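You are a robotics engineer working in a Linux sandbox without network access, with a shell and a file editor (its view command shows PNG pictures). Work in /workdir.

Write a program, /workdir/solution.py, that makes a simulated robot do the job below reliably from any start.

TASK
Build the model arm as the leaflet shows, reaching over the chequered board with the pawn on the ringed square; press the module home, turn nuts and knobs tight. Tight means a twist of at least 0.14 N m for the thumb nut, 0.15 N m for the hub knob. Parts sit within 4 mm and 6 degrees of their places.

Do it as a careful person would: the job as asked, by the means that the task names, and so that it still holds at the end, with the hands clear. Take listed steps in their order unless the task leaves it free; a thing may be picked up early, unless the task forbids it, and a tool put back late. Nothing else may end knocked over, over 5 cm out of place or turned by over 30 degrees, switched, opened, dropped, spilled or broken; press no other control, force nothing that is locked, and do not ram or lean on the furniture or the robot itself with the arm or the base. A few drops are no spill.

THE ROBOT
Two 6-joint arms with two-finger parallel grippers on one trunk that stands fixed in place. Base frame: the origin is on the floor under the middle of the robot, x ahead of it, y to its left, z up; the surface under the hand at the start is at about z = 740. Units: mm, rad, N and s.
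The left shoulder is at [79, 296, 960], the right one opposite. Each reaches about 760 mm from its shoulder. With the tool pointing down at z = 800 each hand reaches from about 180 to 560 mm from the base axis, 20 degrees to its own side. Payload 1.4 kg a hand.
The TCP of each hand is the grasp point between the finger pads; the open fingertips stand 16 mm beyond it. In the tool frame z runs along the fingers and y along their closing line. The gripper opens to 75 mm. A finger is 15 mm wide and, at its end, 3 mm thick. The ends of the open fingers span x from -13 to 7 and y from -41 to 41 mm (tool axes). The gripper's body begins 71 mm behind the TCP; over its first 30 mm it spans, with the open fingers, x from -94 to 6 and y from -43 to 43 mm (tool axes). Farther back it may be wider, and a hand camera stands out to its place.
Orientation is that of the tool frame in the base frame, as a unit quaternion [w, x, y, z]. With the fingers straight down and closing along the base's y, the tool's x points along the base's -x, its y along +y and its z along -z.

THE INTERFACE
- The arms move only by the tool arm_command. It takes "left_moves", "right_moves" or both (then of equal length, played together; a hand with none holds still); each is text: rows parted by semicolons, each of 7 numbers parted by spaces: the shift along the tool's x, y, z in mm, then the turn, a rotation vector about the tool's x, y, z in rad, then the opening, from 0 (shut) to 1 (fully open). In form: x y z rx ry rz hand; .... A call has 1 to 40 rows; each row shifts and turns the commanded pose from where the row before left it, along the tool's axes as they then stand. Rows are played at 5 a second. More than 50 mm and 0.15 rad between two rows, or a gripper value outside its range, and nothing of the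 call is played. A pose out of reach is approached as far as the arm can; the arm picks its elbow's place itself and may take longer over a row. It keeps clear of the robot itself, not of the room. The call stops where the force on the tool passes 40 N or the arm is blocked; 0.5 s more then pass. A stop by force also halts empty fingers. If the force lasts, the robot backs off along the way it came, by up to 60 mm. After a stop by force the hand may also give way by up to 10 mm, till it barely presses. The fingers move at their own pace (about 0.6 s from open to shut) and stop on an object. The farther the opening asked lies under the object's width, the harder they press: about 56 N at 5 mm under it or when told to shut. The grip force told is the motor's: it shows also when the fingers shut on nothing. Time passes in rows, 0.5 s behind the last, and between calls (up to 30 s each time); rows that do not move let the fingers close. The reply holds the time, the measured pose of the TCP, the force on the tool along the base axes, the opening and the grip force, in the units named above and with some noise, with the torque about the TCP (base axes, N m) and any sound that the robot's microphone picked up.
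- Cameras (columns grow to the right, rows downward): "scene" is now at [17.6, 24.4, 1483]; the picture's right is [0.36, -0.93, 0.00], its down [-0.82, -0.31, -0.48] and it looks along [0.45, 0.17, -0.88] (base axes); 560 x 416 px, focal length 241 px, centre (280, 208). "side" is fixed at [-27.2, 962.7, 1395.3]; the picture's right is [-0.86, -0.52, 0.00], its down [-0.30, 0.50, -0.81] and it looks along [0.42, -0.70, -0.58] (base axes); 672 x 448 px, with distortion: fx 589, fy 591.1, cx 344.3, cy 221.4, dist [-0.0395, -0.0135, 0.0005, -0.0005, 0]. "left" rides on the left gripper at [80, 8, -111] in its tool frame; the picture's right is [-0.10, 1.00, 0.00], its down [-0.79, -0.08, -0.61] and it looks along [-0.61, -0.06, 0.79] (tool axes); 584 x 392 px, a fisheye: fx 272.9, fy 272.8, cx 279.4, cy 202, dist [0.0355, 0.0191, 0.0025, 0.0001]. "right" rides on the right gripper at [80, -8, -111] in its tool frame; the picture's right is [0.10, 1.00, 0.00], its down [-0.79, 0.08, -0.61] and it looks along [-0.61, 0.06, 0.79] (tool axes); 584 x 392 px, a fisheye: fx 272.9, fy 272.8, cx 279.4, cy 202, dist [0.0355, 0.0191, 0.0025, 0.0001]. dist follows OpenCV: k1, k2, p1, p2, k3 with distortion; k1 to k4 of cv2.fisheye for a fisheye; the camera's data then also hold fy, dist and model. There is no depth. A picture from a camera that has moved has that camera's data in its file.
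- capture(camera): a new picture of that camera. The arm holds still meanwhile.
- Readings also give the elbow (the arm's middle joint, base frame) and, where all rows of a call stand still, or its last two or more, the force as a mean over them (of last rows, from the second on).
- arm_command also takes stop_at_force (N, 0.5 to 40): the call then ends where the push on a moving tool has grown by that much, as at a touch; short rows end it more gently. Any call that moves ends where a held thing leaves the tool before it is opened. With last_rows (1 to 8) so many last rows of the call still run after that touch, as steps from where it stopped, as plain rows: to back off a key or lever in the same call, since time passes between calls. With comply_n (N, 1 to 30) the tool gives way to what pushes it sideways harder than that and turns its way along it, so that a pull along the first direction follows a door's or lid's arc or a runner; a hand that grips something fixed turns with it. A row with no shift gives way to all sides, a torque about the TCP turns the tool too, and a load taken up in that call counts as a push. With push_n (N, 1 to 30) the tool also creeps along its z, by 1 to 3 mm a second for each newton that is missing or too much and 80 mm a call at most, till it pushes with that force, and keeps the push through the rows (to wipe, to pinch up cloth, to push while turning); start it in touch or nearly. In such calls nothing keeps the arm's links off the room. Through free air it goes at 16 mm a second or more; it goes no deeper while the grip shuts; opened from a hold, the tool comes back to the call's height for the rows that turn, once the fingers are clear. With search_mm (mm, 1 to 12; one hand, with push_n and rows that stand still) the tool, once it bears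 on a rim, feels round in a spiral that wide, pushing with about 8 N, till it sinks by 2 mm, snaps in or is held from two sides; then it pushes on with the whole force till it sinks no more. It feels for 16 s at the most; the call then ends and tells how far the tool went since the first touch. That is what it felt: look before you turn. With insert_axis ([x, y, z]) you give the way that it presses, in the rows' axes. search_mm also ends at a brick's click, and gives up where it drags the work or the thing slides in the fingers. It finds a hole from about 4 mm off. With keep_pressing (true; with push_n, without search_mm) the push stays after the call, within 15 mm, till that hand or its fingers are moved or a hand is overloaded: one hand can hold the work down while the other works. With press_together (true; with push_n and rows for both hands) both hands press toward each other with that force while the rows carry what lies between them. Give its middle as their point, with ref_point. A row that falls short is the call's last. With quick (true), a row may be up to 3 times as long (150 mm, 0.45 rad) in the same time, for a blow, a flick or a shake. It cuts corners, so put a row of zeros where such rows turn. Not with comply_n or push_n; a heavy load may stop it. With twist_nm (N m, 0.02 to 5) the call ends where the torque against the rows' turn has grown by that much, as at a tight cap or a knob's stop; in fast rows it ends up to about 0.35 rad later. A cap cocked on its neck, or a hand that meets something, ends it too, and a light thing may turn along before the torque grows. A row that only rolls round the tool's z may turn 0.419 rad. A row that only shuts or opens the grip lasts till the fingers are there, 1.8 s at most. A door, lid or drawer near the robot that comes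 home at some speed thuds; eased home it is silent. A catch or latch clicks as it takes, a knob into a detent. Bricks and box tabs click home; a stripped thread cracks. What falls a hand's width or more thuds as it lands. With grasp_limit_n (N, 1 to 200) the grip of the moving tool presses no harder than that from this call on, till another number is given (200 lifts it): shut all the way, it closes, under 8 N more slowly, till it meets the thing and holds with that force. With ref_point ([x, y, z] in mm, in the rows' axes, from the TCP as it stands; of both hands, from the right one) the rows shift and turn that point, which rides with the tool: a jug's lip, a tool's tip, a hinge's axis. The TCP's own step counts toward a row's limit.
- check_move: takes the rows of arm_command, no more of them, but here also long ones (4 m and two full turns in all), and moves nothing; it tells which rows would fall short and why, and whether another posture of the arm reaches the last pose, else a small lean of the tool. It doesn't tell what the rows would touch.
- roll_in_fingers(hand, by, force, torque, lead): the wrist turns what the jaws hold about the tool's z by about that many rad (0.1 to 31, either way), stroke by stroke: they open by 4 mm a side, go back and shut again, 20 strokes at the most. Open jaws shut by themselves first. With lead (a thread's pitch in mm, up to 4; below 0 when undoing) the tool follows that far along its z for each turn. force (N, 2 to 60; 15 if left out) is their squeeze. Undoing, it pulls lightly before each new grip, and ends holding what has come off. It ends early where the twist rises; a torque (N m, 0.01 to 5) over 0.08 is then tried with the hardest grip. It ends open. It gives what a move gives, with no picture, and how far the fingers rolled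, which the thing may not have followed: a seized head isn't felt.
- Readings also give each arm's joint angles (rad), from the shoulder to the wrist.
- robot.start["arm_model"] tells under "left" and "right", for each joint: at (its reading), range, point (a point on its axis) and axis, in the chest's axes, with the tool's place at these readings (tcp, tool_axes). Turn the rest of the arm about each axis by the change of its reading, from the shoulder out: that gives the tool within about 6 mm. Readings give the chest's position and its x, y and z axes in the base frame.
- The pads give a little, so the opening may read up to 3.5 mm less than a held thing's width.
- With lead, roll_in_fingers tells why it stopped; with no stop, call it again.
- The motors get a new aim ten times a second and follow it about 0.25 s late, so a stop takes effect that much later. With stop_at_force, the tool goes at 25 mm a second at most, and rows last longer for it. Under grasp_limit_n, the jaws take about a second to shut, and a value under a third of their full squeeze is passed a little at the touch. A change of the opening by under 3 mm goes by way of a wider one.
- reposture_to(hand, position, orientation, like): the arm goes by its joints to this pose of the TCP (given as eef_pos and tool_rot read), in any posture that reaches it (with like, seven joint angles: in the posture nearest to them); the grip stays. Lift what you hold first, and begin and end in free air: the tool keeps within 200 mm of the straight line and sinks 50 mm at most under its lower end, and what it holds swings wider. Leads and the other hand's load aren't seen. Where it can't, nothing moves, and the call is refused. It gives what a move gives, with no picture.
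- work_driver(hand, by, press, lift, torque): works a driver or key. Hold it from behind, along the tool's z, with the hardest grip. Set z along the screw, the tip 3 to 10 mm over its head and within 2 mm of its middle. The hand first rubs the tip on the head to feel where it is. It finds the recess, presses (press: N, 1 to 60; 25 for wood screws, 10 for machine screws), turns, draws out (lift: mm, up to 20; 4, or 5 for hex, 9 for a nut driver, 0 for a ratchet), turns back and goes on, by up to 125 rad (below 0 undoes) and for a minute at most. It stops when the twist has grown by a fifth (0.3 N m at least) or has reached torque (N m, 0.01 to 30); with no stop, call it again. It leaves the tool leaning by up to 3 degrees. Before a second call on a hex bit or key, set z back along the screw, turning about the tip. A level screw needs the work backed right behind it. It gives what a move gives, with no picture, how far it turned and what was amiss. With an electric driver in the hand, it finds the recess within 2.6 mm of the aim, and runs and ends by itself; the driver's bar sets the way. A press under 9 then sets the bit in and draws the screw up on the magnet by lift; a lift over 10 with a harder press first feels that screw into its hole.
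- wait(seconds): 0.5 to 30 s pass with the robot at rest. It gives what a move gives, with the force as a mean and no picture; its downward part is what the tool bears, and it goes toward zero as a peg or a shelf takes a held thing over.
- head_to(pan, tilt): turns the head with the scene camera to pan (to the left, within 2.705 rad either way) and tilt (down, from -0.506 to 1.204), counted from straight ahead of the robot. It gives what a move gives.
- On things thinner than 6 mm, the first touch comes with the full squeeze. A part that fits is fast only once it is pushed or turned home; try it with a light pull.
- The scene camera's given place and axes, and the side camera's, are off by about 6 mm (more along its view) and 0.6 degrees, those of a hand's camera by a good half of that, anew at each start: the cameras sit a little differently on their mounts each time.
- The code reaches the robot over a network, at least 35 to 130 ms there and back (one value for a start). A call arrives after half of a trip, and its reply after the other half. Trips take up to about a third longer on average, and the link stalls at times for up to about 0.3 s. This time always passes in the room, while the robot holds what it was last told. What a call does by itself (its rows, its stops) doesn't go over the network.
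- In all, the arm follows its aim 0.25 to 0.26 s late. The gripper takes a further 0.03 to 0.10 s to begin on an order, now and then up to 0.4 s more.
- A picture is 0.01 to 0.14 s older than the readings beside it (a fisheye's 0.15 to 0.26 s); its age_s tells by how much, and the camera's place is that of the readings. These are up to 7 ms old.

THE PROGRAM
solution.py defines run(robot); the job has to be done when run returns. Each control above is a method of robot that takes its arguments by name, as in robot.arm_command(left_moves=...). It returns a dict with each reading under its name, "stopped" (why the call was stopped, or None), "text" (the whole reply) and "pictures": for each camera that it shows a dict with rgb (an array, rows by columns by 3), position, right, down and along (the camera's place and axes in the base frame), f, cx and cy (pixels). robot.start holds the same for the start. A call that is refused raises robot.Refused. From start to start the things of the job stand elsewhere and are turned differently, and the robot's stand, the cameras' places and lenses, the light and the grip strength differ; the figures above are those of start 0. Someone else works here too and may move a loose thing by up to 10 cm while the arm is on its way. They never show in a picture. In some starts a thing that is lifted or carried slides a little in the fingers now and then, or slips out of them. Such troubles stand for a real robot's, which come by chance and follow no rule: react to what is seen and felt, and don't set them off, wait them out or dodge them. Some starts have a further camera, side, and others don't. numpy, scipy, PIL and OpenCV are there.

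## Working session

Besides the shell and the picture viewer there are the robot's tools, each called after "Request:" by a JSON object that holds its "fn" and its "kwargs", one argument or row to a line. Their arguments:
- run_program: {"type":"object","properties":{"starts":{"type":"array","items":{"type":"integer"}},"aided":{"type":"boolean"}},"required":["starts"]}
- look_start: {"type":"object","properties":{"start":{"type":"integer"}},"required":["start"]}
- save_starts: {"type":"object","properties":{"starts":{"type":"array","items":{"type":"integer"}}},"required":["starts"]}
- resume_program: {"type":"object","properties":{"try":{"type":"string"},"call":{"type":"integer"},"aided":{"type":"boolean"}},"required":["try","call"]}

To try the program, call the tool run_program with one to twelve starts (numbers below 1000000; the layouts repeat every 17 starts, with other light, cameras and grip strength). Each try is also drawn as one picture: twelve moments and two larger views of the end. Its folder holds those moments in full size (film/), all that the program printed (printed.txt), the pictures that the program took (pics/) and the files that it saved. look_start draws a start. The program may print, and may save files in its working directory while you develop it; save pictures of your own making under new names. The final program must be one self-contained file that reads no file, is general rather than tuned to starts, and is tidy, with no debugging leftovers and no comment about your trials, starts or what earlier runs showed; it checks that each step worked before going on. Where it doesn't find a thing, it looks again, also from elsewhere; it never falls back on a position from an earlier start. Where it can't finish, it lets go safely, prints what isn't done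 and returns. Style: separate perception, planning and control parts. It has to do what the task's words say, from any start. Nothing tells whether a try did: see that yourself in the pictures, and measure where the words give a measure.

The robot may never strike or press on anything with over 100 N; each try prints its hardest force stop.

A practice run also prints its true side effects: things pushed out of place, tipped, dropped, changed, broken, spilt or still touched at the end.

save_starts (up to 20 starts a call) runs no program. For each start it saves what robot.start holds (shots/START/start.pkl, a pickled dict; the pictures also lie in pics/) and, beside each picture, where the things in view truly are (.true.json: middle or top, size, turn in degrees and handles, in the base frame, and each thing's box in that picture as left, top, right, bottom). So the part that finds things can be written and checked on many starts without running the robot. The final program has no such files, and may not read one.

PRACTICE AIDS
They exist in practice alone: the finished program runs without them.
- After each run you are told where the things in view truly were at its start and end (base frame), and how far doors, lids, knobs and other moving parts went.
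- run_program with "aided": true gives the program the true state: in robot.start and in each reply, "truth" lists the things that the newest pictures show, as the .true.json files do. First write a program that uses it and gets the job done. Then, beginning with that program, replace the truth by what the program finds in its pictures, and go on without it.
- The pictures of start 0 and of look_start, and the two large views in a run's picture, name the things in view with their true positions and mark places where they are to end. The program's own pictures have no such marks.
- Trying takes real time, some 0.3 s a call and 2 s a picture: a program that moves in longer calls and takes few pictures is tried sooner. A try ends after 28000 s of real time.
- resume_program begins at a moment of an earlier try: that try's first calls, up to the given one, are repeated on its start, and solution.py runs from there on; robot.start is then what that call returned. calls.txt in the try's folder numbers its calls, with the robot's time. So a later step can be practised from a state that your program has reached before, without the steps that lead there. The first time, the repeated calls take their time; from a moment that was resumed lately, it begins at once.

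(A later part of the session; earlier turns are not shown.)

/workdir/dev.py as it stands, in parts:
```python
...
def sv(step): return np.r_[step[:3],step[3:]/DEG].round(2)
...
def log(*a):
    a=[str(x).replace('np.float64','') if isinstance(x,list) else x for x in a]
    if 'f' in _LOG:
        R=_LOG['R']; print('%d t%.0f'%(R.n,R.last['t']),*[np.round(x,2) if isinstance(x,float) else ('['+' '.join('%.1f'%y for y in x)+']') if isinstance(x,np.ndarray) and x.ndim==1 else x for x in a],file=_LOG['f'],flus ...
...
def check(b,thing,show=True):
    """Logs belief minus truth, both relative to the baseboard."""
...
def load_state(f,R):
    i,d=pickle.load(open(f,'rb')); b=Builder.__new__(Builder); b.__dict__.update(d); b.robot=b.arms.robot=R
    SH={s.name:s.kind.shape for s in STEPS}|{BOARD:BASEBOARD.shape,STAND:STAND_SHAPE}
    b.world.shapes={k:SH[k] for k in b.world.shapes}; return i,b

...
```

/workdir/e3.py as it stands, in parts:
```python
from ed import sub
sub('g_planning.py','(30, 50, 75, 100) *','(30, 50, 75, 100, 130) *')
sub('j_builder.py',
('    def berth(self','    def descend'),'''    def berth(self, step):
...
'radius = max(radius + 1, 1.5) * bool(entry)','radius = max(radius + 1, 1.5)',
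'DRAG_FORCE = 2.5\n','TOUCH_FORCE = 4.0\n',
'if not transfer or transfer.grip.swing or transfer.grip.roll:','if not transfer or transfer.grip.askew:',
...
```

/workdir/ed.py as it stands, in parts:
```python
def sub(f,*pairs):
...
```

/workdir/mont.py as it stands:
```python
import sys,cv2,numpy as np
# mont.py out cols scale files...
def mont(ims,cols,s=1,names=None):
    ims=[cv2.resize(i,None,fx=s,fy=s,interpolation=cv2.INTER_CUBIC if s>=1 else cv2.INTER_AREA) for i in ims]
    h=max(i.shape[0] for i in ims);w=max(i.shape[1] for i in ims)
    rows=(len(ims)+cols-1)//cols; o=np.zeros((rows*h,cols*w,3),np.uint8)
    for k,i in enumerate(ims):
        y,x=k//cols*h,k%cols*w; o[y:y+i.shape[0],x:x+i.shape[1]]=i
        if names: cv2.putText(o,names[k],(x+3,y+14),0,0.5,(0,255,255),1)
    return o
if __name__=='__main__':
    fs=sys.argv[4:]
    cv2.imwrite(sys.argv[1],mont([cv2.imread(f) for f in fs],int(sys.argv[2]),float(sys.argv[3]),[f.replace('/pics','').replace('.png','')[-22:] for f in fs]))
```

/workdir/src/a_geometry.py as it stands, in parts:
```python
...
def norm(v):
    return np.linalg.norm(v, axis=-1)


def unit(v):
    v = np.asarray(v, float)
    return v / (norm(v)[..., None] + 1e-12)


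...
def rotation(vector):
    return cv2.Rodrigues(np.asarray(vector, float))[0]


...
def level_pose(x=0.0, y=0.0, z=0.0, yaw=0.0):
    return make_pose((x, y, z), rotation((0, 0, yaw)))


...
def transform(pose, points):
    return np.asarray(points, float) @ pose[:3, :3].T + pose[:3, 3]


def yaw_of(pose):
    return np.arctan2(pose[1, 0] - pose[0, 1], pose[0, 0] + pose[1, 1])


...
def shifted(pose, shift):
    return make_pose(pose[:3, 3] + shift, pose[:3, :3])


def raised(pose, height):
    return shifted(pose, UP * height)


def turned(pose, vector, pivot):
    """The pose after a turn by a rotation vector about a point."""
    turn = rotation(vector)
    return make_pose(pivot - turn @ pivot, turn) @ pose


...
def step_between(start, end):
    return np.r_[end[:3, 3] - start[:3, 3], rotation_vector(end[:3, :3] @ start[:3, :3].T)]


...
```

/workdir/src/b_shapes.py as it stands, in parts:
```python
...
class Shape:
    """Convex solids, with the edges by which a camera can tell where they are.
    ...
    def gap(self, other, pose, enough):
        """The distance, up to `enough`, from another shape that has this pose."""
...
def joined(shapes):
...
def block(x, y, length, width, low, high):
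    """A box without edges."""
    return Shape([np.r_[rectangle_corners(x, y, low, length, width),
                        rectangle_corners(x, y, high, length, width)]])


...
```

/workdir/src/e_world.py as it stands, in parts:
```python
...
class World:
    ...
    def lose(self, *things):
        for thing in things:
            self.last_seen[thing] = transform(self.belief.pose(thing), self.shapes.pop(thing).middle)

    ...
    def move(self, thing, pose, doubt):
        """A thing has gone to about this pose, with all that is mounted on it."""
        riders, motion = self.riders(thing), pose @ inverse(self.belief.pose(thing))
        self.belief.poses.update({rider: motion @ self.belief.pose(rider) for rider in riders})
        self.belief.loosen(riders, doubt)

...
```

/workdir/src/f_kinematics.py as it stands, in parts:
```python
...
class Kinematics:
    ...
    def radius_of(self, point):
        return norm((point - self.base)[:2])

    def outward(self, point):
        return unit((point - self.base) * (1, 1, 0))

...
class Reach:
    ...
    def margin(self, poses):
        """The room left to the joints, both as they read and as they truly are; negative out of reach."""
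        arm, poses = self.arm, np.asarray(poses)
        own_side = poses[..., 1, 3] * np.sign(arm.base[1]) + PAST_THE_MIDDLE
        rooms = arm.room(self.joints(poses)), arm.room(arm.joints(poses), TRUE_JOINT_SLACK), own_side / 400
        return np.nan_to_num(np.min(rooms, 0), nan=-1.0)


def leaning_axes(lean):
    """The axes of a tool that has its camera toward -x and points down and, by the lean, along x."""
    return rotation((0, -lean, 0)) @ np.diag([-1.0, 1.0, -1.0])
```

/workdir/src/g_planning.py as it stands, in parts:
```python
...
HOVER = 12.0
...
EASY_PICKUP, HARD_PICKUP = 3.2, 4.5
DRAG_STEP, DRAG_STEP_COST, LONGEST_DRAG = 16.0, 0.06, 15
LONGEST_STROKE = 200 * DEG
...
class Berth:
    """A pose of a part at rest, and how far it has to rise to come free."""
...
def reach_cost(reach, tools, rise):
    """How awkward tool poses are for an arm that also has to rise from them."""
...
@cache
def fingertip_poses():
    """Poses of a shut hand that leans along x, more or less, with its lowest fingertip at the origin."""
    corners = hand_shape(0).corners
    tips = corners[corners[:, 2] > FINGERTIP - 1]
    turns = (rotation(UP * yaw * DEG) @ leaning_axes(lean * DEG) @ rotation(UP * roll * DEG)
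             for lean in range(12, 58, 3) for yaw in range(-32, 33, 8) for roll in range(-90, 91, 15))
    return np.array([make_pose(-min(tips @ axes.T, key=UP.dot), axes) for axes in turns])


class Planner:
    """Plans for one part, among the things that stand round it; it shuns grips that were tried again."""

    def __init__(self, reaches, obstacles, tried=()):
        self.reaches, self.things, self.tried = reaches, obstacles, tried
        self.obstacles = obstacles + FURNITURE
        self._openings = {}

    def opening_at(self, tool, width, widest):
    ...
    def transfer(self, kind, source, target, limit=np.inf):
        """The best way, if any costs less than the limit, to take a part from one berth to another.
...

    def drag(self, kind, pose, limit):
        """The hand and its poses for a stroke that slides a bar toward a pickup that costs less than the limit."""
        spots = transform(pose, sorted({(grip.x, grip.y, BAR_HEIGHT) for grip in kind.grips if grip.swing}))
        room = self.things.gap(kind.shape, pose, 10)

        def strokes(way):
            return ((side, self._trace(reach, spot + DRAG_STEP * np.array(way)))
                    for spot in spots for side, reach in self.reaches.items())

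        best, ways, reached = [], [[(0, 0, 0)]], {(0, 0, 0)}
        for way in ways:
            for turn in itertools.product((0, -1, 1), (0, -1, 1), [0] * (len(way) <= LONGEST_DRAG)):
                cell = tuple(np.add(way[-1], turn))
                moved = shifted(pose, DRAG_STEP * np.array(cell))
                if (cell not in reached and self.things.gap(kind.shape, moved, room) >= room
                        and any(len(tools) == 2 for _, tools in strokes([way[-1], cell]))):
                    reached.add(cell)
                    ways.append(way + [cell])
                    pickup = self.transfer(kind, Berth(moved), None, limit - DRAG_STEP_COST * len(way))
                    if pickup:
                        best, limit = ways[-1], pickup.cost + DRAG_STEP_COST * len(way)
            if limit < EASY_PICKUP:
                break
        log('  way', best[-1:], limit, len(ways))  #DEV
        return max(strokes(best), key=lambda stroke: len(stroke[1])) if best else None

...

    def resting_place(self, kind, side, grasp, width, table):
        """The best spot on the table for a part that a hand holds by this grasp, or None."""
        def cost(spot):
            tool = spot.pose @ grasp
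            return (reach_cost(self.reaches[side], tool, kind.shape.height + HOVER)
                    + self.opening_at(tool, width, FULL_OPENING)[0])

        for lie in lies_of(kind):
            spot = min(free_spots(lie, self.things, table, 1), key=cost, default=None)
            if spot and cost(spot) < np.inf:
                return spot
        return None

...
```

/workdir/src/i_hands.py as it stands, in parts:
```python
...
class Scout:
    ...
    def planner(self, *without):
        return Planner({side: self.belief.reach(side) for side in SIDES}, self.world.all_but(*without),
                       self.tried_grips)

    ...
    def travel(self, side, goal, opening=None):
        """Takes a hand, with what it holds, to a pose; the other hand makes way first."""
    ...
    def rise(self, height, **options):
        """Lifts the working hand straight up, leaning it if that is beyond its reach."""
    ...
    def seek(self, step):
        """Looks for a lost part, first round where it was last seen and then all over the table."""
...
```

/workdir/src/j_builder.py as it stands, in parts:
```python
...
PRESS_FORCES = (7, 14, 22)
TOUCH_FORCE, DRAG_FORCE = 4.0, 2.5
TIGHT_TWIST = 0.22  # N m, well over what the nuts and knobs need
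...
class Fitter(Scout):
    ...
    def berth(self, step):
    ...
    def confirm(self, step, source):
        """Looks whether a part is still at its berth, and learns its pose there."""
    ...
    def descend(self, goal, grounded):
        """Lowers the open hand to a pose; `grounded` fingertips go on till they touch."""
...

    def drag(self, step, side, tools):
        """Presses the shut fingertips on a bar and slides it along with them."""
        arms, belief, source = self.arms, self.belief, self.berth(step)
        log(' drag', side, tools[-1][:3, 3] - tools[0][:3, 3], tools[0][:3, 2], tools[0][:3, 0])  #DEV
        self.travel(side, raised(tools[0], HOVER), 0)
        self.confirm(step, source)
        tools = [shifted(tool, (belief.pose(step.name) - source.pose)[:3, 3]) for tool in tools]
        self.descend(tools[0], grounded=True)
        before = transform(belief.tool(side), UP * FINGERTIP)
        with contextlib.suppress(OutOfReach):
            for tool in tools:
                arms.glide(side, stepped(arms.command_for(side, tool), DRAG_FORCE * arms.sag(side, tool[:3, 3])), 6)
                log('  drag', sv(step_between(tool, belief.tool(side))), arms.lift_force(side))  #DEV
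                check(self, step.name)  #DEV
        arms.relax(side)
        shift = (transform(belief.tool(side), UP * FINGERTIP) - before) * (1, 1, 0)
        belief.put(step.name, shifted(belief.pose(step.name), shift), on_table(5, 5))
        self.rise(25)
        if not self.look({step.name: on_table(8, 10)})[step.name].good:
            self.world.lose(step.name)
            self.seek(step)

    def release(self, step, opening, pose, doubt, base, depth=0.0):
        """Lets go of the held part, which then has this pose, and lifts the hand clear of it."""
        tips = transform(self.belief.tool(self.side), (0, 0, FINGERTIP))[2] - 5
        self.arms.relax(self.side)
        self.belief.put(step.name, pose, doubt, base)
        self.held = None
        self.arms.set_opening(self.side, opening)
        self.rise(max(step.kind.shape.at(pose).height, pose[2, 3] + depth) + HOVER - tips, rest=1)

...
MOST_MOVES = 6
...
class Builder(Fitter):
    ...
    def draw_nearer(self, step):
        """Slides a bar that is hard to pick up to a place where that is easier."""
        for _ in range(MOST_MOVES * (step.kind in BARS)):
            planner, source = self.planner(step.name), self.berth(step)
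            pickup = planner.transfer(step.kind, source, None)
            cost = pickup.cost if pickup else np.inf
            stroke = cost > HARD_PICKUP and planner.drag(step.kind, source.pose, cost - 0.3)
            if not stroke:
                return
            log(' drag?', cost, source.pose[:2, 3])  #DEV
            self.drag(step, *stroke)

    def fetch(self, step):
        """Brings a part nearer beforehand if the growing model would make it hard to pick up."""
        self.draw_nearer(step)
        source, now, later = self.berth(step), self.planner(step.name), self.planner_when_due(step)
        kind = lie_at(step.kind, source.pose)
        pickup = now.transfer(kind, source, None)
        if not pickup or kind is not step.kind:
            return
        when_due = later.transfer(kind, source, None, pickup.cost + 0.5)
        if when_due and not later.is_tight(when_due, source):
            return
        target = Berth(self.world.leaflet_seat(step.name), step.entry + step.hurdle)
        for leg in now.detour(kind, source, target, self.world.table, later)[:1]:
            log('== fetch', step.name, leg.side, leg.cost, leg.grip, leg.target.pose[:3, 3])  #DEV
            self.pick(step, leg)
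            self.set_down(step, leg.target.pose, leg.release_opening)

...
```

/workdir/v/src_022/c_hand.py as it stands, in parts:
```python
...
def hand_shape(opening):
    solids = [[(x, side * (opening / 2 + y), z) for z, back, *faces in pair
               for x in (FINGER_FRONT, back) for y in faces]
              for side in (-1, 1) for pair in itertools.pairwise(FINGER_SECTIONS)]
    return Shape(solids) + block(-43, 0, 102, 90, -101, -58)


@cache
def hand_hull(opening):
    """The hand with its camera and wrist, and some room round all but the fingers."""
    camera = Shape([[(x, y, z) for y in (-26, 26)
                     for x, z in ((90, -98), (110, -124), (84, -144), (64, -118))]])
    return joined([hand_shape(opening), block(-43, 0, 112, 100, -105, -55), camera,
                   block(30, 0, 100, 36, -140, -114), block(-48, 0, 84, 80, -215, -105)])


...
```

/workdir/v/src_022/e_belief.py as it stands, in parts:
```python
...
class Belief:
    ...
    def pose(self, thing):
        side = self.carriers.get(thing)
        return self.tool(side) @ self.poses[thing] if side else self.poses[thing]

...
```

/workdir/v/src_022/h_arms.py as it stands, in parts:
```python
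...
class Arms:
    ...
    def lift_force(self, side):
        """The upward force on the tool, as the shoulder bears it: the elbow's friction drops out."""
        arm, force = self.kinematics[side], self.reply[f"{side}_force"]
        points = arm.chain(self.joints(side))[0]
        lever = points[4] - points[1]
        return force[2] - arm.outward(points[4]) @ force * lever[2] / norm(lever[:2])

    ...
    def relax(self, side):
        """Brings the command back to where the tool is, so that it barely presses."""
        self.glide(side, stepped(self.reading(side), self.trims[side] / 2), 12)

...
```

```bash
cd /workdir; cut -c1-170 runs/024_start5/log.txt | head -120
```

```text
0 t48   way [(np.int64(-1), np.int64(12), np.int64(0))] 4.56 114
0 t48  drag? inf [718.0 -6.6]
0 t48  drag right [-0.5 46.9 -0.5] [0.6 0.4 -0.7] [0.6 -0.8 -0.0]
2 t85   see baseboard 0.75/0.75 n75 s0 [0.1 -0.1 0.4 -0.0 0.2 0.0] 
2 t85   see push rod 0.82/0.82 n35 s0 [-0.6 0.4 0.8 0.0 -0.1 0.4] 
3 t87   descend [-0.5 -0.7 6.3 -0.0 0.0 0.1] 1.12
4 t88   descend [-0.1 0.1 3.3 -0.0 0.1 -0.0] 1.54
5 t89   descend [0.0 0.4 -0.7 0.0 0.0 -0.1] 1.03
6 t91   drag [1.1 1.4 -1.6 0.2 -0.2 0.1] 2.72
6 t91    truth push rod err [-1.3 -1.0 0.3 1.0] in board [37.1 167.7 3.0] yaw -170.0 tilt 0 board [551.0, 35.0] -91.0
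7 t93   drag [2.6 -1.0 -0.7 0.0 -0.6 -0.2] 0.59
7 t93    truth push rod err [-2.3 -1.0 0.3 -0.0] in board [37.1 168.7 3.0] yaw -169.0 tilt 0 board [551.0, 35.0] -91.0
8 t95   drag [1.6 -0.4 -1.2 0.1 -0.6 -0.0] 2.53
8 t95    truth push rod err [-2.3 -1.0 0.3 -0.0] in board [37.1 168.7 3.0] yaw -169.0 tilt 0 board [551.0, 35.0] -91.0
9 t96   drag [0.5 0.4 -1.8 0.2 -0.1 0.1] 2.92
9 t96    truth push rod err [-2.3 -1.0 0.3 -0.0] in board [37.1 168.7 3.0] yaw -169.0 tilt 0 board [551.0, 35.0] -91.0
12 t99   see baseboard 0.77/0.77 n73 s1 [0.9 -0.4 0.9 -0.0 -0.1 -0.1] 
12 t99   see push rod 0.54/0.53 n28 s6 [-8.1 8.9 1.1 0.1 -0.1 -0.0] 
12 t99   way [(np.int64(0), np.int64(7), np.int64(0))] 4.84 101
12 t99  drag? inf [711.8 50.2]
12 t99  drag left [0.4 44.0 0.0] [0.6 -0.5 -0.7] [0.6 0.8 -0.0]
15 t144   see baseboard 0.78/0.79 n125 s8 [5.7 -2.1 0.8 0.0 -0.0 0.0] 
15 t144   see push rod 0.37/0.46 n91 s5 [4.4 -4.2 1.4 -0.1 0.0 0.2] [6.4 -15.8 1.1 -0.1 -0.0 0.1]
15 t144 SETBACK push rod the part is not where it was
20 t154   see baseboard 0.84/0.84 n1261 s9 [2.0 0.1 1.5 0.1 0.1 -0.0] 
22 t158   see baseboard 0.86/0.86 n1185 s6 [1.0 -0.6 1.0 -0.0 0.0 -0.0] 
24 t162   see baseboard 0.85/0.86 n1286 s26 [2.5 -0.4 2.2 -0.1 -0.1 0.1] 
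24 t162   UPSET baseboard
24 t162    candidate 0 0.91 135 [719.6 -5.8 740.0]
24 t162 found push rod [719.6 -5.8 740.0] [0.0 0.0 1.0]
24 t162   way [(np.int64(-1), np.int64(12), np.int64(0))] 4.54 111
24 t162  drag? inf [719.6 -5.8]
24 t162  drag right [-0.1 29.9 0.0] [0.7 0.3 -0.7] [0.5 -0.9 -0.0]
27 t205   see baseboard 0.73/0.76 n80 s2 [-1.8 -0.5 -0.8 -0.1 -0.0 -0.3] 
27 t205   see push rod 0.81/0.81 n37 s0 [0.3 -1.7 -0.0 0.0 -0.0 0.1] 
28 t206   descend [-0.2 0.2 8.7 -0.1 0.0 -0.2] 2.11
29 t207   descend [-0.8 0.0 2.5 -0.2 0.2 -0.2] 0.67
30 t208   descend [1.4 1.3 -0.2 0.6 -0.6 0.2] -0.18
31 t211   drag [1.2 0.7 -2.3 0.1 0.1 0.3] 3.36
31 t211    truth push rod err [-2.5 -1.1 0.3 -0.2] in board [37.1 168.7 3.0] yaw -169.0 tilt 0 board [551.0, 35.0] -91.0
32 t212   drag [0.4 -0.0 -1.5 -0.2 0.1 -0.1] 2.54
32 t212    truth push rod err [-2.5 -1.1 0.3 -0.2] in board [37.1 168.7 3.0] yaw -169.0 tilt 0 board [551.0, 35.0] -91.0
33 t214   drag [1.4 -1.7 -2.1 -0.1 0.2 -0.1] 2.14
33 t214    truth push rod err [-2.5 -1.1 0.3 -0.2] in board [37.1 168.7 3.0] yaw -169.0 tilt 0 board [551.0, 35.0] -91.0
36 t217   see baseboard 0.74/0.76 n78 s2 [-1.5 -0.7 0.4 -0.1 0.1 -0.2] 
36 t217   see push rod 0.51/0.79 n31 s2 [-5.1 4.6 0.3 0.0 -0.0 1.0] [1.3 -28.4 0.9 0.0 -0.1 -0.2]
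36 t217   UPSET push rod
36 t217   way [(np.int64(-1), np.int64(-8), np.int64(0))] 4.66 109
36 t217  drag? inf [721.0 -5.5]
36 t217  drag right [-12.0 -122.4 1.7] [0.6 0.4 -0.7] [0.6 -0.8 -0.0]
38 t248   see baseboard 0.55/0.55 n51 s0 [-0.2 -0.2 -0.1 0.1 -0.0 0.0] 
38 t248   see push rod 0.87/0.87 n38 s0 [-0.2 0.1 0.0 -0.0 -0.0 0.1] 
39 t250   descend [-0.3 -0.5 7.8 -0.1 0.2 -0.0] -0.24
40 t251   descend [1.2 1.3 10.7 0.1 -0.4 -0.0] -1.5
41 t252   descend [1.3 0.9 2.6 0.2 -0.6 0.0] 0.31
42 t253   descend [1.1 0.7 0.2 0.2 -0.5 0.1] 0.28
43 t255   drag [0.9 -0.7 -2.4 0.0 0.1 0.2] 3.18
43 t255    truth push rod err [-1.4 -0.2 0.3 -0.3] in board [37.1 168.7 3.0] yaw -169.0 tilt 0 board [551.0, 35.0] -91.0
44 t257   drag [1.3 2.1 -2.2 0.6 -0.2 0.3] 2.9
44 t257    truth push rod err [-1.4 0.8 0.3 -0.3] in board [38.1 168.7 3.0] yaw -169.0 tilt 0 board [551.0, 35.0] -91.0
45 t258   drag [-2.1 1.8 -8.3 0.4 0.8 0.5] 0.43
45 t258    truth push rod err [-2.4 0.8 0.3 0.7] in board [38.0 169.7 3.0] yaw -170.0 tilt 0 board [551.0, 35.0] -91.0
46 t260   drag [-4.6 10.9 -7.8 0.8 1.3 1.4] 0.06
46 t260    truth push rod err [-2.4 0.8 0.3 0.7] in board [38.0 169.7 3.0] yaw -170.0 tilt 0 board [551.0, 35.0] -91.0
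47 t261   drag [-5.3 21.0 -7.9 1.6 0.8 3.2] 0.54
47 t261    truth push rod err [-2.4 0.8 0.3 0.7] in board [38.0 169.7 3.0] yaw -170.0 tilt 0 board [551.0, 35.0] -91.0
48 t263   drag [-6.9 17.0 -7.5 1.5 1.3 2.4] 1.93
48 t263    truth push rod err [-2.4 0.8 0.3 0.7] in board [38.0 169.7 3.0] yaw -170.0 tilt 0 board [551.0, 35.0] -91.0
49 t265   drag [-6.9 27.4 -8.6 2.5 1.0 3.8] 1.38
49 t265    truth push rod err [-2.4 0.8 0.3 0.7] in board [38.0 169.7 3.0] yaw -170.0 tilt 0 board [551.0, 35.0] -91.0
50 t266   drag [-6.7 20.5 -7.4 1.8 1.8 2.7] 1.04
50 t266    truth push rod err [-2.4 0.8 0.3 0.7] in board [38.0 169.7 3.0] yaw -170.0 tilt 0 board [551.0, 35.0] -91.0
51 t268   drag [0.0 16.1 -8.2 1.9 -0.1 2.5] 1.16
51 t268    truth push rod err [-2.4 0.8 0.3 0.7] in board [38.0 169.7 3.0] yaw -170.0 tilt 0 board [551.0, 35.0] -91.0
54 t271   see baseboard 0.00/0.00 n0 s0 [0.0 0.0 0.0 0.0 0.0 0.0] 
54 t271   see push rod 0.37/0.38 n30 s4 [-6.4 5.6 0.1 -0.0 -0.0 -6.8] 
56 t276   see baseboard 0.78/0.78 n1531 s7 [-2.5 0.3 -0.6 -0.1 0.2 -0.1] 
58 t280   see baseboard 0.80/0.80 n1453 s2 [-0.5 -0.2 -0.5 -0.0 -0.0 -0.1] 
60 t283   see baseboard 0.82/0.82 n1111 s7 [-2.3 0.2 -0.4 -0.0 0.2 0.1] 
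60 t283    candidate 0 0.74 135 [724.3 -10.8 740.0]
60 t283 found push rod [724.3 -10.8 740.0] [0.0 0.0 1.0]
60 t283   way [(np.int64(-1), np.int64(-8), np.int64(0))] 4.66 119
60 t283  drag? inf [724.3 -10.8]
60 t283  drag right [-11.7 -123.6 2.7] [0.5 0.5 -0.7] [0.7 -0.7 -0.0]
62 t320   see baseboard 0.47/0.48 n40 s1 [-0.2 -0.9 -0.6 0.1 -0.1 0.0] 
62 t320   see push rod 0.87/0.87 n62 s1 [-2.2 3.6 0.1 -0.1 0.0 0.0] 
63 t321   descend [0.6 -0.2 8.7 0.3 0.0 -0.0] 1.52
64 t322   descend [-0.2 -0.3 2.7 -0.0 0.4 -0.0] 0.53
65 t323   descend [0.9 0.6 -0.9 -0.0 -0.5 0.1] 1.1
66 t326   drag [1.4 0.7 -2.3 -0.2 -0.0 -0.1] 2.91
66 t326    truth push rod err [-0.1 -1.1 0.3 0.6] in board [38.0 169.7 3.0] yaw -170.0 tilt 0 board [551.0, 35.0] -91.0
67 t328   drag [2.0 2.1 -1.8 0.2 -0.4 0.6] 2.24
67 t328    truth push rod err [-0.1 -1.1 0.3 0.6] in board [38.0 169.7 3.0] yaw -170.0 tilt 0 board [551.0, 35.0] -91.0
68 t329   drag [-1.0 6.4 -8.7 0.2 -0.0 0.7] 2.55
68 t329    truth push rod err [0.9 -0.1 0.3 0.6] in board [39.1 168.7 3.0] yaw -170.0 tilt 0 board [551.0, 35.0] -91.0
69 t331   drag [-4.5 15.1 -8.2 1.2 0.4 1.9] 0.75
69 t331    truth push rod err [0.9 -0.1 0.3 0.6] in board [39.1 168.7 3.0] yaw -170.0 tilt 0 board [551.0, 35.0] -91.0
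70 t332   drag [-5.2 24.9 -8.5 2.0 0.3 3.5] 2.75
70 t332    truth push rod err [0.9 -0.1 0.3 0.6] in board [39.1 168.7 3.0] yaw -170.0 tilt 0 board [551.0, 35.0] -91.0
71 t334   drag [-6.2 22.6 -8.6 1.6 1.2 3.1] 2.68
71 t334    truth push rod err [0.9 -0.1 0.3 0.6] in board [39.1 168.7 3.0] yaw -170.0 tilt 0 board [551.0, 35.0] -91.0
72 t336   drag [-7.1 24.6 -8.2 2.2 1.0 2.8] 3.1
72 t336    truth push rod err [0.9 -0.1 0.3 0.6] in board [39.1 168.7 3.0] yaw -170.0 tilt 0 board [551.0, 35.0] -91.0
73 t337   drag [-7.0 23.5 -7.7 2.2 1.4 3.1] 3.1
73 t337    truth push rod err [0.9 -0.1 0.3 0.6] in board [39.1 168.7 3.0] yaw -170.0 tilt 0 board [551.0, 35.0] -91.0
74 t339   drag [0.7 22.3 -8.1 1.9 -0.9 2.9] 2.65
74 t339    truth push rod err [0.9 -0.1 0.3 0.6] in board [39.1 168.7 3.0] yaw -170.0 tilt 0 board [551.0, 35.0] -91.0
77 t342   see baseboard 0.39/0.39 n15 s0 [-0.2 0.0 0.1 0.0 0.0 0.0] 
77 t342   see push rod 0.33/0.33 n35 s3 [-7.0 -0.3 -0.1 0.0 0.0 -5.5] 
79 t348   see baseboard 0.78/0.78 n1526 s2 [-0.4 0.1 0.2 -0.0 0.1 -0.1] 
81 t351   see baseboard 0.79/0.79 n1451 s2 [-0.6 -0.6 -0.0 0.0 -0.0 -0.0] 
83 t355   see baseboard 0.81/0.81 n1133 s1 [-0.4 0.5 0.0 0.0 0.0 0.1] 
83 t355    candidate 0 0.74 135 [723.4 -11.7 740.0]
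83 t355 found push rod [723.4 -11.7 740.0] [0.0 0.0 1.0]
83 t355   way [(np.int64(-1), np.int64(-8), np.int64(0))] 4.66 120
83 t355  drag? inf [723.4 -11.7]
83 t355  drag right [-11.6 -125.2 2.7] [0.6 0.4 -0.7] [0.6 -0.8 -0.0]
85 t391   see baseboard 0.62/0.61 n59 s2 [-0.3 -1.5 -0.6 0.1 -0.1 0.1] 
85 t391   see push rod 0.86/0.86 n35 s1 [-1.6 3.4 0.1 -0.0 0.0 0.2] 
86 t392   descend [-1.0 -1.0 4.7 -0.2 0.2 0.2] 0.11
```

```bash
cd /workdir; cat > e4.py <<'EOF'
from ed import sub
sub('g_planning.py',
'DRAG_STEP, DRAG_STEP_COST, LONGEST_DRAG = 16.0, 0.06, 15','PUSH_GAP, PUSH_COST, MOST_PUSHES = 3.0, 0.25, 5',
('@cache\ndef fingertip_poses():','class Planner:'),
'''@cache
def pushing_hands():
    """Axes of a shut hand that leans about along x, each with points of the fingers below a bar's top."""
    tip, section = ([(x, side * outer, z) for x in (FINGER_FRONT, back) for side in (-1, 1)]
                    for z, back, _, outer in FINGER_SECTIONS[:2])
    axes = np.array([rotation(UP * yaw * DEG) @ leaning_axes(lean * DEG) @ rotation(UP * roll * DEG)
                     for lean in range(12, 58, 3) for yaw in range(-32, 33, 8) for roll in range(-90, 91, 15)])
    points = np.linspace(tip, section, 16).reshape(-1, 3) @ axes.transpose(0, 2, 1)
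    low = points[..., 2:] < points[..., 2:].min(1, keepdims=True) + BAR_HEIGHT - 1
    return axes, np.where(low, points, np.nan)


def pushes(kind, pose):
    """Pushes on a bar's ends and beside them: the spot, the way that it goes, and the bar's pose after it."""
    corners, across = kind.shape.solids[0], np.eye(3)["xy".index(kind.grips[0].across)]
    middle, half, along = corners.mean(0) * (1, 1, 0) + UP, np.ptp(corners, axis=0) / 2, np.cross(across, UP)
    for end, length in itertools.product((along, -along), (18, 36)):
        shift = pose[:3, :3] @ end * -2 * length
        yield transform(pose, middle + half * end), shift, shifted(pose, shift)
        for face in (across, -across):
            turn = np.cross(face, end) * np.arctan2(length, 1.4 * norm(half * end))
            yield (transform(pose, middle + half * (0.7 * end + face)), pose[:3, :3] @ face * -length,
                   turned(pose, turn, transform(pose, middle - 0.7 * half * end)))


''',
('    def drag(self, kind, pose, limit):','    def resting_place('),
'''    def first_push(self, kind, pose, limit):
        """The first of some pushes, if any, that bring a bar to a pickup that costs less than the limit."""
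        def cell(pose):
            return *np.rint(pose[:2, 3] / 15), round(yaw_of(pose) / (9 * DEG))

        best, room = None, self.things.gap(kind.shape, pose, 12)
        queue, reached = [(pose, [])], {cell(pose)}
        for start, earlier in queue:
            if limit < EASY_PICKUP + PUSH_COST * len(earlier) or len(earlier) == MOST_PUSHES:
                break
            for spot, shift, end in pushes(kind, start):
                free = cell(end) not in reached and self.things.gap(kind.shape, end, room) >= room
                if push := free and self._push(spot, shift):
                    reached.add(cell(end))
                    queue.append((end, earlier + [push]))
                    effort = PUSH_COST * (len(earlier) + 1)
                    if pickup := self.transfer(kind, Berth(end), None, limit - effort):
                        best, limit = (earlier + [push])[0], pickup.cost + effort
                        log('  pushes', len(earlier) + 1, limit, len(queue), end[:2, 3], yaw_of(end) / DEG)  #DEV
        return best

    def _push(self, spot, shift):
        """A hand, if any, and its poses to push with shut fingers from a spot along a shift."""
        spots = np.linspace(spot - PUSH_GAP * unit(shift), spot + shift, int(norm(shift) / 20) + 2)
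        for side, reach in sorted(self.reaches.items(), key=lambda entry: entry[1].arm.radius_of(spot)):
            tools = [None]
            for point in spots:
                tools.append(self._fingers_at(reach, point, unit(shift), tools[-1]))
                if tools[-1] is None:
                    break
            else:
                return side, tools[1:]
        return None

    def _fingers_at(self, reach, point, way, like):
        """The best pose, if any, that has shut fingers with their foremost edge, as they go this way, at a point."""
        axes, points = pushing_hands()
        frame = level_pose(*point, np.arctan2(*reach.arm.outward(point)[1::-1]))
        foremost = points[range(len(axes)), np.nanargmax(points @ (way @ frame[:3, :3]), 1)]
        tools = np.tile(np.eye(4), (len(axes), 1, 1))
        tools[:, :3] = np.dstack([axes, -np.c_[foremost[:, :2], np.nanmin(points[..., 2], 1)]])
        tools = frame @ tools
        costs = reach_cost(reach, tools, HOVER)
        if like is not None:
            change = norm(norm((tools - like)[:, :3, :3]))
            costs += np.where(change < 0.45, change, np.inf)
        return next((tools[i] for i in costs.argsort()
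                     if costs[i] < np.inf and self.obstacles.gap(hand_hull(0), raised(tools[i], 2), 1) >= 1), None)

''')
sub('j_builder.py',
'TOUCH_FORCE, DRAG_FORCE = 4.0, 2.5','TOUCH_FORCE = 4.0',
('    def drag(self, step, side, tools):','    def release('),
'''    def push(self, step, side, tools):
        """Pushes a bar over the table with the shut fingers, and looks where it has gone."""
        arms, belief, source = self.arms, self.belief, self.berth(step)
        log(' push', side, tools[0][:3, 3], tools[-1][:3, 3] - tools[0][:3, 3], tools[0][:3, 2], tools[0][:3, 0])  #DEV
        self.travel(side, raised(tools[0], HOVER + 4), 0)
        self.confirm(step, source)
        first, *others = (shifted(tool, (belief.pose(step.name) - source.pose)[:3, 3]) for tool in tools)
        with contextlib.suppress(OutOfReach):
            arms.move(side, raised(first, HOVER))
            self.descend(first, grounded=True)
            for tool in others:
                arms.move(side, raised(tool, 1), pace=5)
                log('  push', sv(step_between(tool, belief.tool(side))), arms.lift_force(side))  #DEV
                check(self, step.name)  #DEV
        arms.relax(side)
        self.rise(25)
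        self.world.lose(step.name)
        self.seek(step)

''',
('            stroke = cost > HARD_PICKUP','    def fetch('),
'''            push = cost > HARD_PICKUP and planner.first_push(step.kind, source.pose, cost - 0.3)
            log(' push?', cost, source.pose[:2, 3], yaw_of(source.pose) / DEG) if cost > HARD_PICKUP else 0  #DEV
            if not push:
                return
            self.push(step, *push)

''',
'for _ in range(MOST_MOVES * (step.kind in BARS)):','for _ in range(2 * MOST_PUSHES * (step.kind in BARS)):',
'"""Slides a bar that is hard','"""Pushes a bar that is hard')
EOF
python e4.py; sed -n 60,130p src/b_shapes.py; cat > t67.py <<'EOF'
from dev import *
import dev
dev.log=lambda *a: print(*a)
_,b=load_state('runs/023_start5/state_36.pkl',None)
off=int(sys.argv[1]); P=level_pose(717,-6,740,99*DEG)
for s in SIDES: b.belief.errors[s][3]+=off*DEG; b.belief.errors[s][18]+=off*3.85; b.belief.errors[s][20]+=-off*.8
pl=b.planner('push rod'); t0=time.time()
def rec(spot,shift,f=pl._push):
    r=f(spot,shift); return r and (*r,spot,shift)
pl._push=rec
for k in range(6):
    pk=pl.transfer(PUSH_ROD,Berth(P),None); c=pk.cost if pk else np.inf
    print(P[:2,3],yaw_of(P)/DEG,pk and (pk.side,round(pk.cost,1),pk.grip.x,round(pk.grip.swing/DEG),pk.grip.roll,round(np.arcsin(-pk.grasp[2,0])/DEG)))
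    if c<4.5: break
    r=pl.first_push(PUSH_ROD,P,c-.3)
    if not r: break
    side,T,spot,shift=r; print(side,spot,shift,time.time()-t0)
    for t in T: print('   ',transform(t,UP*16),np.arccos(-t[2,2])/DEG,t[:3,0],b.belief.reach(side).margin(t),flush=True)
    P=next(e for a,c,e in pushes(PUSH_ROD,P) if np.allclose(a,spot) and np.allclose(c,shift))
EOF
timeout 550 python -u t67.py 0 > v/a.txt 2>&1 & timeout 550 python -u t67.py -3 > v/b.txt 2>&1; wait; cat v/a.txt v/b.txt
```

```text
    def skeleton(self):
        """Points along the edges of the solids, each of which joins two rings of corners."""
        rings = [np.stack(np.split(corners, 2)) for corners in self.solids]
        start = np.concatenate([np.r_[ring[0], ring[1], ring[0]] for ring in rings])
        end = np.concatenate([np.r_[*np.roll(ring, 1, 1), ring[1]] for ring in rings])
        counts = np.ceil(norm(end - start) / 5).clip(1, 40).astype(int)
        edge = np.repeat(np.arange(len(counts)), counts)
        share = (np.cumsum(counts)[edge] - np.arange(len(edge))) / counts[edge]
        return start[edge] + (end - start)[edge] * share[:, None]

    def at(self, pose):
        axes = pose[:3, :3].T
        edges, cones = self.edges, self.cones
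        moved = Shape([transform(pose, corners) for corners in self.solids],
                      np.c_[transform(pose, edges[:, :3]), edges[:, 3:6] @ axes,
                            edges[:, 6:9] @ axes, edges[:, 9]],
                      np.c_[transform(pose, cones[:, :3]), transform(pose, cones[:, 3:6]),
                            cones[:, 6:]])
        moved.planes = self.planes @ inverse(pose)
        return moved

    def grounded(self, pose, level=0.0):
        """The pose, raised or lowered so that the shape's lowest corner is at this level."""
        return raised(pose, level - transform(pose, self.corners)[:, 2].min())

    def edges_from(self, eye):
        """All edge samples, with the outlines that the cones show to this eye."""
        foot, top = self.cones[:, :3], self.cones[:, 3:6]
        foot_radius, top_radius, weight = self.cones[:, 6:].T
        length, axis = norm(top - foot), unit(top - foot)
        along = ((eye - foot) * axis).sum(1)
        across = eye - foot - along[:, None] * axis
        cosine = (foot_radius + (top_radius - foot_radius) * along / length) / (norm(across) + 1e-9)
        counts = np.where(np.abs(cosine) < 0.9, np.maximum(length / EDGE_SPACING - 0.37, 1), 0).astype(int)
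        cone = np.repeat(np.arange(len(counts)), counts)
        share = ((np.cumsum(counts)[cone] - np.arange(len(cone))) / (counts[cone] + 1))[:, None]
        rows = [self.edges]
        for side in (-1, 1):
            sine = side * np.sqrt(np.maximum(1 - cosine ** 2, 0))
            out = cosine[:, None] * unit(across) + sine[:, None] * np.cross(axis, unit(across))
            start = (foot + out * foot_radius[:, None])[cone]
            span = (top + out * top_radius[:, None])[cone] - start
            rows.append(np.c_[start + share * span, unit(span), 0 * span, weight[cone]])
        return np.concatenate(rows)

    def hides(self, points, eye, margin):
        """Which points the solids, grown by a margin, hide from the eye."""
        to_solid = self.bounds.mean(1) - eye
        reach = norm(self.bounds[:, 1] - self.bounds[:, 0]) / 2 + 2 * abs(margin)
        passing = (to_solid ** 2).sum(1) - (unit(points - eye) @ to_solid.T) ** 2
        point, solid = np.nonzero(passing < reach ** 2)
        planes = self.planes[solid]
        at_point = np.einsum("nkj,nj->nk", planes[..., :3], points[point]) + planes[..., 3] - margin
        at_eye = (self.planes @ np.r_[eye, 1])[solid] - margin
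        crossing = at_point / (at_point - at_eye + 1e-12)
        enters = np.where(at_point > 0, np.where(at_eye > 0, 2, crossing), 0).max(1)
        leaves = np.where(at_eye > 0, crossing, 1).min(1).clip(max=1)
        return np.isin(np.arange(len(points)), point[enters < leaves])

    def clearance(self, points, enough):
        """A lower bound of the least distance of the points from the solids, up to `enough`."""
        least = enough
        close = ((self.bounds[:, 0] < points.max(0) + enough)
                 & (self.bounds[:, 1] > points.min(0) - enough)).all(1)
        for planes, (low, high) in zip(self.planes[close], self.bounds[close]):
            near = points[((points > low - enough) & (points < high + enough)).all(1)]
            if len(near):
                least = min(least, (near @ planes[:, :3].T + planes[:, 3]).max(1).min())
        return least

    def gap(self, other, pose, enough):
[717.  -6.] 99.0 None
[717.  -6.] 99.0 None
```

```bash
cd /workdir; cat > t71.py <<'EOF'
from dev import *
_,b=load_state('runs/023_start5/state_36.pkl',None)
pl=b.planner('push rod'); P=level_pose(717,-6,740,99*DEG)
def rec(spot,shift,f=pl._push):
    t0=time.time(); r=f(spot,shift); print(spot,shift,r and r[0],round(time.time()-t0,2)); return r
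pl._push=rec
def tr(k,s,t,l,f=pl.transfer):
    r=f(k,s,t,l); print('    ->',s.pose[:2,3],yaw_of(s.pose)/DEG,r and r.cost); return r
pl.transfer=tr
pl.first_push(PUSH_ROD,P,np.inf)
EOF
python t71.py | head -70
```

```text
[705.89  64.13 741.  ] [  5.63 -35.56  -0.  ] None 0.47
[703.3   42.15 741.  ] [17.78  2.82 -0.  ] None 0.13
[715.15  44.03 741.  ] [-17.78  -2.82  -0.  ] None 0.06
[705.89  64.13 741.  ] [ 11.26 -71.11  -0.  ] None 0.4
[703.3   42.15 741.  ] [35.56  5.63 -0.  ] None 0.14
[715.15  44.03 741.  ] [-35.56  -5.63  -0.  ] None 0.06
[728.11 -76.13 741.  ] [-5.63 35.56 -0.  ] None 0.08
[718.85 -56.03 741.  ] [17.78  2.82 -0.  ] right 0.05
    -> [725.62  -3.83] 109.26426154230566 None
[730.7  -54.15 741.  ] [-17.78  -2.82  -0.  ] None 0.09
[728.11 -76.13 741.  ] [-11.26  71.11  -0.  ] None 0.06
[730.7  -54.15 741.  ] [-35.56  -5.63  -0.  ] None 0.09
[703.56  41.11 741.  ] [16.99  5.94 -0.  ] None 0.12
[714.89  45.07 741.  ] [-16.99  -5.94  -0.  ] None 0.07
[703.56  41.11 741.  ] [33.98 11.88 -0.  ] None 0.11
[714.89  45.07 741.  ] [-33.98 -11.88  -0.  ] None 0.07
[749.05 -70.85 741.  ] [-11.88  33.98  -0.  ] right 0.04
    -> [713.75  30.16] 109.26426154230566 None
[749.05 -70.85 741.  ] [-23.75  67.97  -0.  ] None 0.06
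[747.68 -48.77 741.  ] [-33.98 -11.88  -0.  ] None 0.02
[691.68  75.09 741.  ] [16.99  5.94 -0.  ] left 0.12
    -> [722.37  32.33] 99.0 None
[703.01  79.05 741.  ] [-16.99  -5.94  -0.  ] None 0.35
[691.68  75.09 741.  ] [33.98 11.88 -0.  ] None 0.22
[737.17 -36.87 741.  ] [-11.88  33.98  -0.  ] None 0.05
[724.48 -18.74 741.  ] [16.99  5.94 -0.  ] None 0.12
[735.81 -14.78 741.  ] [-16.99  -5.94  -0.  ] None 0.02
[735.81 -14.78 741.  ] [-33.98 -11.88  -0.  ] None 0.02
[711.26 102.45 741.  ] [  5.63 -35.56  -0.  ] None 0.45
[708.67  80.48 741.  ] [17.78  2.82 -0.  ] None 0.2
[711.26 102.45 741.  ] [ 11.26 -71.11  -0.  ] None 0.49
[708.67  80.48 741.  ] [35.56  5.63 -0.  ] None 0.23
[720.52  82.35 741.  ] [-35.56  -5.63  -0.  ] None 0.11
[733.47 -37.8  741.  ] [-5.63 35.56 -0.  ] None 0.1
[724.22 -17.7  741.  ] [17.78  2.82 -0.  ] None 0.14
[736.07 -15.82 741.  ] [-17.78  -2.82  -0.  ] None 0.02
[733.47 -37.8  741.  ] [-11.26  71.11  -0.  ] None 0.09
[736.07 -15.82 741.  ] [-35.56  -5.63  -0.  ] None 0.02
```

```bash
cd /workdir; cat > t71.py <<'EOF'
from dev import *
_,b=load_state('runs/023_start5/state_36.pkl',None)
pl=b.planner('push rod'); P=level_pose(717,-6,740,99*DEG)
G=list(itertools.product(range(12,58,3),range(-32,33,8),range(-90,91,15)))
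def at(side,point,way):
    reach=pl.reaches[side]; point=np.array(point,float); way=unit(np.array(way,float))
    axes, points = pushing_hands()
    frame = level_pose(*point, np.arctan2(*reach.arm.outward(point)[1::-1]))
    foremost = points[range(len(axes)), np.nanargmax(points @ (way @ frame[:3, :3]), 1)]
    tools = np.tile(np.eye(4), (len(axes), 1, 1))
    tools[:, :3] = np.dstack([axes, -np.c_[foremost[:, :2], np.nanmin(points[..., 2], 1)]])
    tools = frame @ tools; m=reach.margin(tools); k=0; print(side,point,way)
    for i in np.argsort(-m)[:500]:
        g=pl.things.gap(hand_hull(0),tools[i],8)
        if g>-4 and m[i]>-.05:
            print('  ',G[i],round(g,1),m[i].round(3),reach_cost(reach,tools[i],12).round(1),transform(tools[i],UP*16),[round(pl.things.gap(Shape([s]),tools[i],9)) for s in hand_hull(0).solids[8:]]); k+=1
            if k>5: break
at('right',(733.7,-54,741),(-1,-.15,0))
at('right',(713,-57,741),(-1,-.15,0))
at('right',(728.5,-79,741),(-.15,1,0))
at('right',(722.5,-41,741),(-.15,1,0))
at('left',(718,44,741),(-1,-.15,0))
at('left',(705,67,741),(.15,-1,0))
EOF
python t71.py | head -70
```

```text
right [733.7 -54.  741. ] [-0.99 -0.15  0.  ]
   (57, -8, 90) -3.6 0.164 2.3 [748.41 -57.6  743.57] [0, -4, 9, 9, 0]
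   (57, 24, -75) -3.2 0.158 2.3 [743.46 -59.24 744.92] [1, -3, 9, 9, -3]
   (57, -16, 75) -3.9 0.143 2.4 [748.49 -58.   744.92] [1, -4, 7, 9, -2]
   (54, -8, 90) -3.9 0.131 2.2 [746.86 -57.94 743.47] [2, -1, 9, 9, -4]
   (57, 8, -75) -2.8 0.12 2.5 [744.09 -42.75 744.92] [1, -3, 9, 9, 9]
   (57, -8, 75) -2.7 0.12 2.5 [748.9  -55.9  744.92] [2, -3, 7, 9, -7]
right [713. -57. 741.] [-0.99 -0.15  0.  ]
   (51, 24, -75) -2.6 0.203 1.8 [722.7  -62.26 744.6 ] [1, -3, 9, 9, -2]
   (54, 24, -60) -2.9 0.187 2.0 [720.43 -45.16 745.79] [0, -3, 9, 9, 6]
   (48, 16, -75) -1.1 0.176 1.6 [721.82 -63.61 744.43] [3, -1, 9, 9, 9]
   (51, 16, -60) -3.5 0.152 1.9 [720.8  -47.05 745.59] [0, -4, 9, 9, 9]
   (48, 24, -75) 0.3 0.151 1.7 [722.65 -62.31 744.43] [5, 0, 9, 9, 2]
   (54, 32, -60) -0.9 0.151 2.1 [718.71 -44.24 745.79] [3, -1, 9, 9, -1]
right [728.5 -79.  741. ] [-0.15  0.99  0.  ]
   (57, 0, 75) -3.2 0.255 2.2 [730.21 -86.02 744.92] [-1, -3, 7, 9, -28]
   (57, 8, -60) -3.5 0.255 2.2 [731.69 -85.97 745.98] [-2, -4, 9, 5, 9]
   (57, 16, -60) -0.5 0.253 2.2 [732.63 -85.46 745.98] [0, 0, 9, 9, 0]
   (54, -16, 90) -3.5 0.236 2.0 [740.8  -85.11 743.47] [0, -3, 9, 9, -4]
   (57, 24, -60) -1.2 0.229 2.2 [733.49 -84.82 745.98] [5, 1, 9, 9, -1]
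   (54, 8, -75) -2.4 0.226 2.0 [736.15 -86.99 744.77] [1, -2, 9, 9, 9]
right [722.5 -41.  741. ] [-0.15  0.99  0.  ]
   (57, 24, -60) -1.9 0.187 2.2 [727.79 -46.55 745.98] [2, -1, 9, 9, -2]
   (54, 16, -60) -3.2 0.168 2.0 [726.94 -47.25 745.79] [1, -3, 9, 9, 9]
   (54, 24, -75) -3.4 0.154 2.1 [732.34 -46.05 744.77] [1, -3, 9, 9, -2]
   (51, -16, 90) -3.8 0.15 1.9 [734.95 -46.46 743.36] [0, -4, 9, 9, 6]
   (57, 24, -45) -3.4 0.146 2.3 [723.56 -36.51 746.7 ] [0, -3, 9, 9, 9]
   (51, -24, 90) -3.8 0.145 1.9 [734.07 -48.14 743.36] [-2, -4, 9, 9, 9]
left [718.  44. 741.] [-0.99 -0.15  0.  ]
   (51, -16, 75) -3.8 0.033 inf [726.97  50.43 744.6 ] [-1, -4, 9, 0, 9]
   (57, -32, 60) -2.1 0.016 inf [724.    48.77 745.98] [-2, -2, 9, 0, -2]
left [705.  67. 741.] [ 0.15 -0.99  0.  ]
   (45, 16, -90) -1.3 0.213 1.4 [703.33  73.73 743.12] [-21, -1, 9, 9, 6]
   (45, 8, -90) -1.3 0.193 1.4 [704.28  73.9  743.12] [-1, -1, 9, 9, 9]
   (45, 24, -90) -3.5 0.191 1.4 [702.41  73.43 743.12] [-1, -1, 9, 9, 1]
   (45, -16, 90) -1.3 0.19 1.4 [707.38  73.92 743.12] [-1, -1, 9, 9, 6]
   (45, -8, 90) -3.8 0.187 1.4 [706.39  74.18 743.12] [-4, -2, 9, 9, 9]
   (45, 16, -75) -2.8 0.156 1.4 [704.65  74.24 744.25] [-3, -1, 9, 9, 9]
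```

```bash
cd /workdir; python - <<'EOF'
from ed import sub
sub('c_hand.py','''def hand_hull(opening):
    """The hand with its camera and wrist, and some room round all but the fingers."""''','''def hand_hull(opening, room=5):
    """The hand with its camera and wrist, and some room round its body."""''',
'''    return joined([hand_shape(opening), block(-43, 0, 112, 100, -105, -55), camera,
                   block(30''','''    body = block(-43, 0, 102 + 2 * room, 90 + 2 * room, -105, -58 + 0.6 * room)
    return joined([hand_shape(opening), body, camera,
                   block(30''')
sub('g_planning.py','''        return next((tools[i] for i in costs.argsort()
                     if costs[i] < np.inf and self.obstacles.gap(hand_hull(0), raised(tools[i], 2), 1) >= 1), None)''',
'''        return next((tools[i] for i in costs.argsort() if costs[i] < np.inf
                     and self.obstacles.gap(hand_hull(0, room=0), raised(tools[i], 1), 1) >= 1), None)''')
EOF
timeout 550 python -u t67.py 0 > v/a.txt 2>&1 & timeout 550 python -u t67.py -3 > v/b.txt 2>&1; wait; cat v/a.txt v/b.txt
```

```text
[717.  -6.] 99.0 None
  pushes 2 6.821688393946814 10 [705.45 -41.27] 79.0909788152023
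  pushes 2 6.6347749064075074 20 [691.27  -3.26] 68.82671727289664
  pushes 3 6.459783901714614 25 [696.91 -38.81] 68.82671727289664
  pushes 3 6.3054221476627745 29 [701.05   1.88] 58.56245573059099
left [703.3   42.15 741.  ] [17.78  2.82 -0.  ] 25.21116805076599
    [694.6   37.78 743.12] 45.0 [ 0.62  0.79 -0.  ] 0.18650380931978505
    [715.51  40.9  743.24] 48.0 [ 0.6  0.8 -0. ] 0.10945014949387653
[725.87  -5.4 ] 88.73573845769434 None
  pushes 2 6.0554221476627745 9 [701.05   1.88] 58.56245573059099
right [730.77 -55.22 741.  ] [-18.    0.4  -0. ] 33.30388331413269
    [742.65 -61.88 744.77] 54.0 [ 0.44 -0.87 -0.21] 0.1436845147921781
    [721.62 -61.4  744.43] 48.0 [ 0.44 -0.88 -0.19] 0.17264016406649454
[717.04  -4.41] 78.47147691538868 None
  pushes 1 5.8054221476627745 6 [701.05   1.88] 58.56245573059099
right [712.98 -54.31 741.  ] [-35.27   7.19  -0.  ] 41.27824068069458
    [725.85 -62.13 743.24] 48.0 [ 0.06  1.   -0.  ] 0.16986665879126694
    [705.24 -58.   742.99] 42.0 [ 0.05  1.   -0.  ] 0.14701791459071045
    [686.75 -52.76 742.72] 36.0 [-0.11  0.99 -0.  ] 0.16970443653366676
[701.05   1.88] 58.56245573059099 ('right', np.float64(5.6), -50, -24, 0.0, 45)
[717.  -6.] 99.0 None
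```

Request:
{"fn": "resume_program", "kwargs": {
  "try": "023_start5",
  "call": 36,
  "aided": true
}}

```text
start 5: the program ran to its end; ended at 243 s after 51 calls; force stops 0; side effects: none; picture: runs/025_start5/film.png
truly, at the start (base frame, mm): chequered baseboard middle [551.0, 35.0, 777.0], turned -91.0 degrees; model pawn middle [383.0, 258.0, 752.0], turned -83.0 degrees; driver board middle [377.0, 424.0, 748.0], turned 7.0 degrees; battery pack middle [446.0, 316.0, 749.0], turned 28.0 degrees; shoulder servo middle [391.0, 157.0, 776.0], turned -34.0 degrees; clamp bar middle [447.0, 519.0, 743.0], turned 114.0 degrees; servo horn middle [373.0, 22.0, 748.0], turned -154.0 degrees; upper arm middle [580.0, 416.0, 763.0], turned -173.0 degrees; counterweight middle [395.0, -37.0, 747.0], turned -68.0 degrees; counterweight middle [396.0, -264.0, 747.0], turned -18.0 degrees; elbow servo middle [491.0, -254.0, 776.0], turned -139.0 degrees; servo horn middle [472.0, -163.0, 748.0], turned 148.0 degrees; forearm middle [447.0, -356.0, 749.0], turned -14.0 degrees; finger servo middle [484.0, -461.0, 758.0], turned -73.0 degrees; model gripper middle [583.0, -175.0, 799.0], turned -79.0 degrees; push rod middle [717.0, -6.0, 743.0], turned 99.0 degrees
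truly, at the end (base frame, mm): chequered baseboard middle [551.0, 35.0, 777.0], turned -91.0 degrees; driver board middle [377.0, 424.0, 748.0], turned 7.0 degrees; battery pack middle [446.0, 316.0, 749.0], turned 28.0 degrees; shoulder servo middle [391.0, 157.0, 776.0], turned -34.0 degrees; clamp bar middle [447.0, 519.0, 743.0], turned 114.0 degrees; servo horn middle [373.0, 22.0, 748.0], turned -154.0 degrees; upper arm middle [580.0, 416.0, 763.0], turned -173.0 degrees; counterweight middle [395.0, -37.0, 747.0], turned -68.0 degrees; counterweight middle [396.0, -264.0, 747.0], turned -18.0 degrees; elbow servo middle [491.0, -254.0, 776.0], turned -139.0 degrees; servo horn middle [472.0, -163.0, 748.0], turned 148.0 degrees; forearm middle [447.0, -356.0, 749.0], turned -14.0 degrees; finger servo middle [484.0, -461.0, 758.0], turned -73.0 degrees; model gripper middle [583.0, -175.0, 799.0], turned -79.0 degrees; push rod middle [702.0, 64.0, 743.0], turned 99.0 degrees; radio module middle [345.0, -47.0, 750.0], turned 22.0 degrees
rod [703.58  63.54 740.  ]
```

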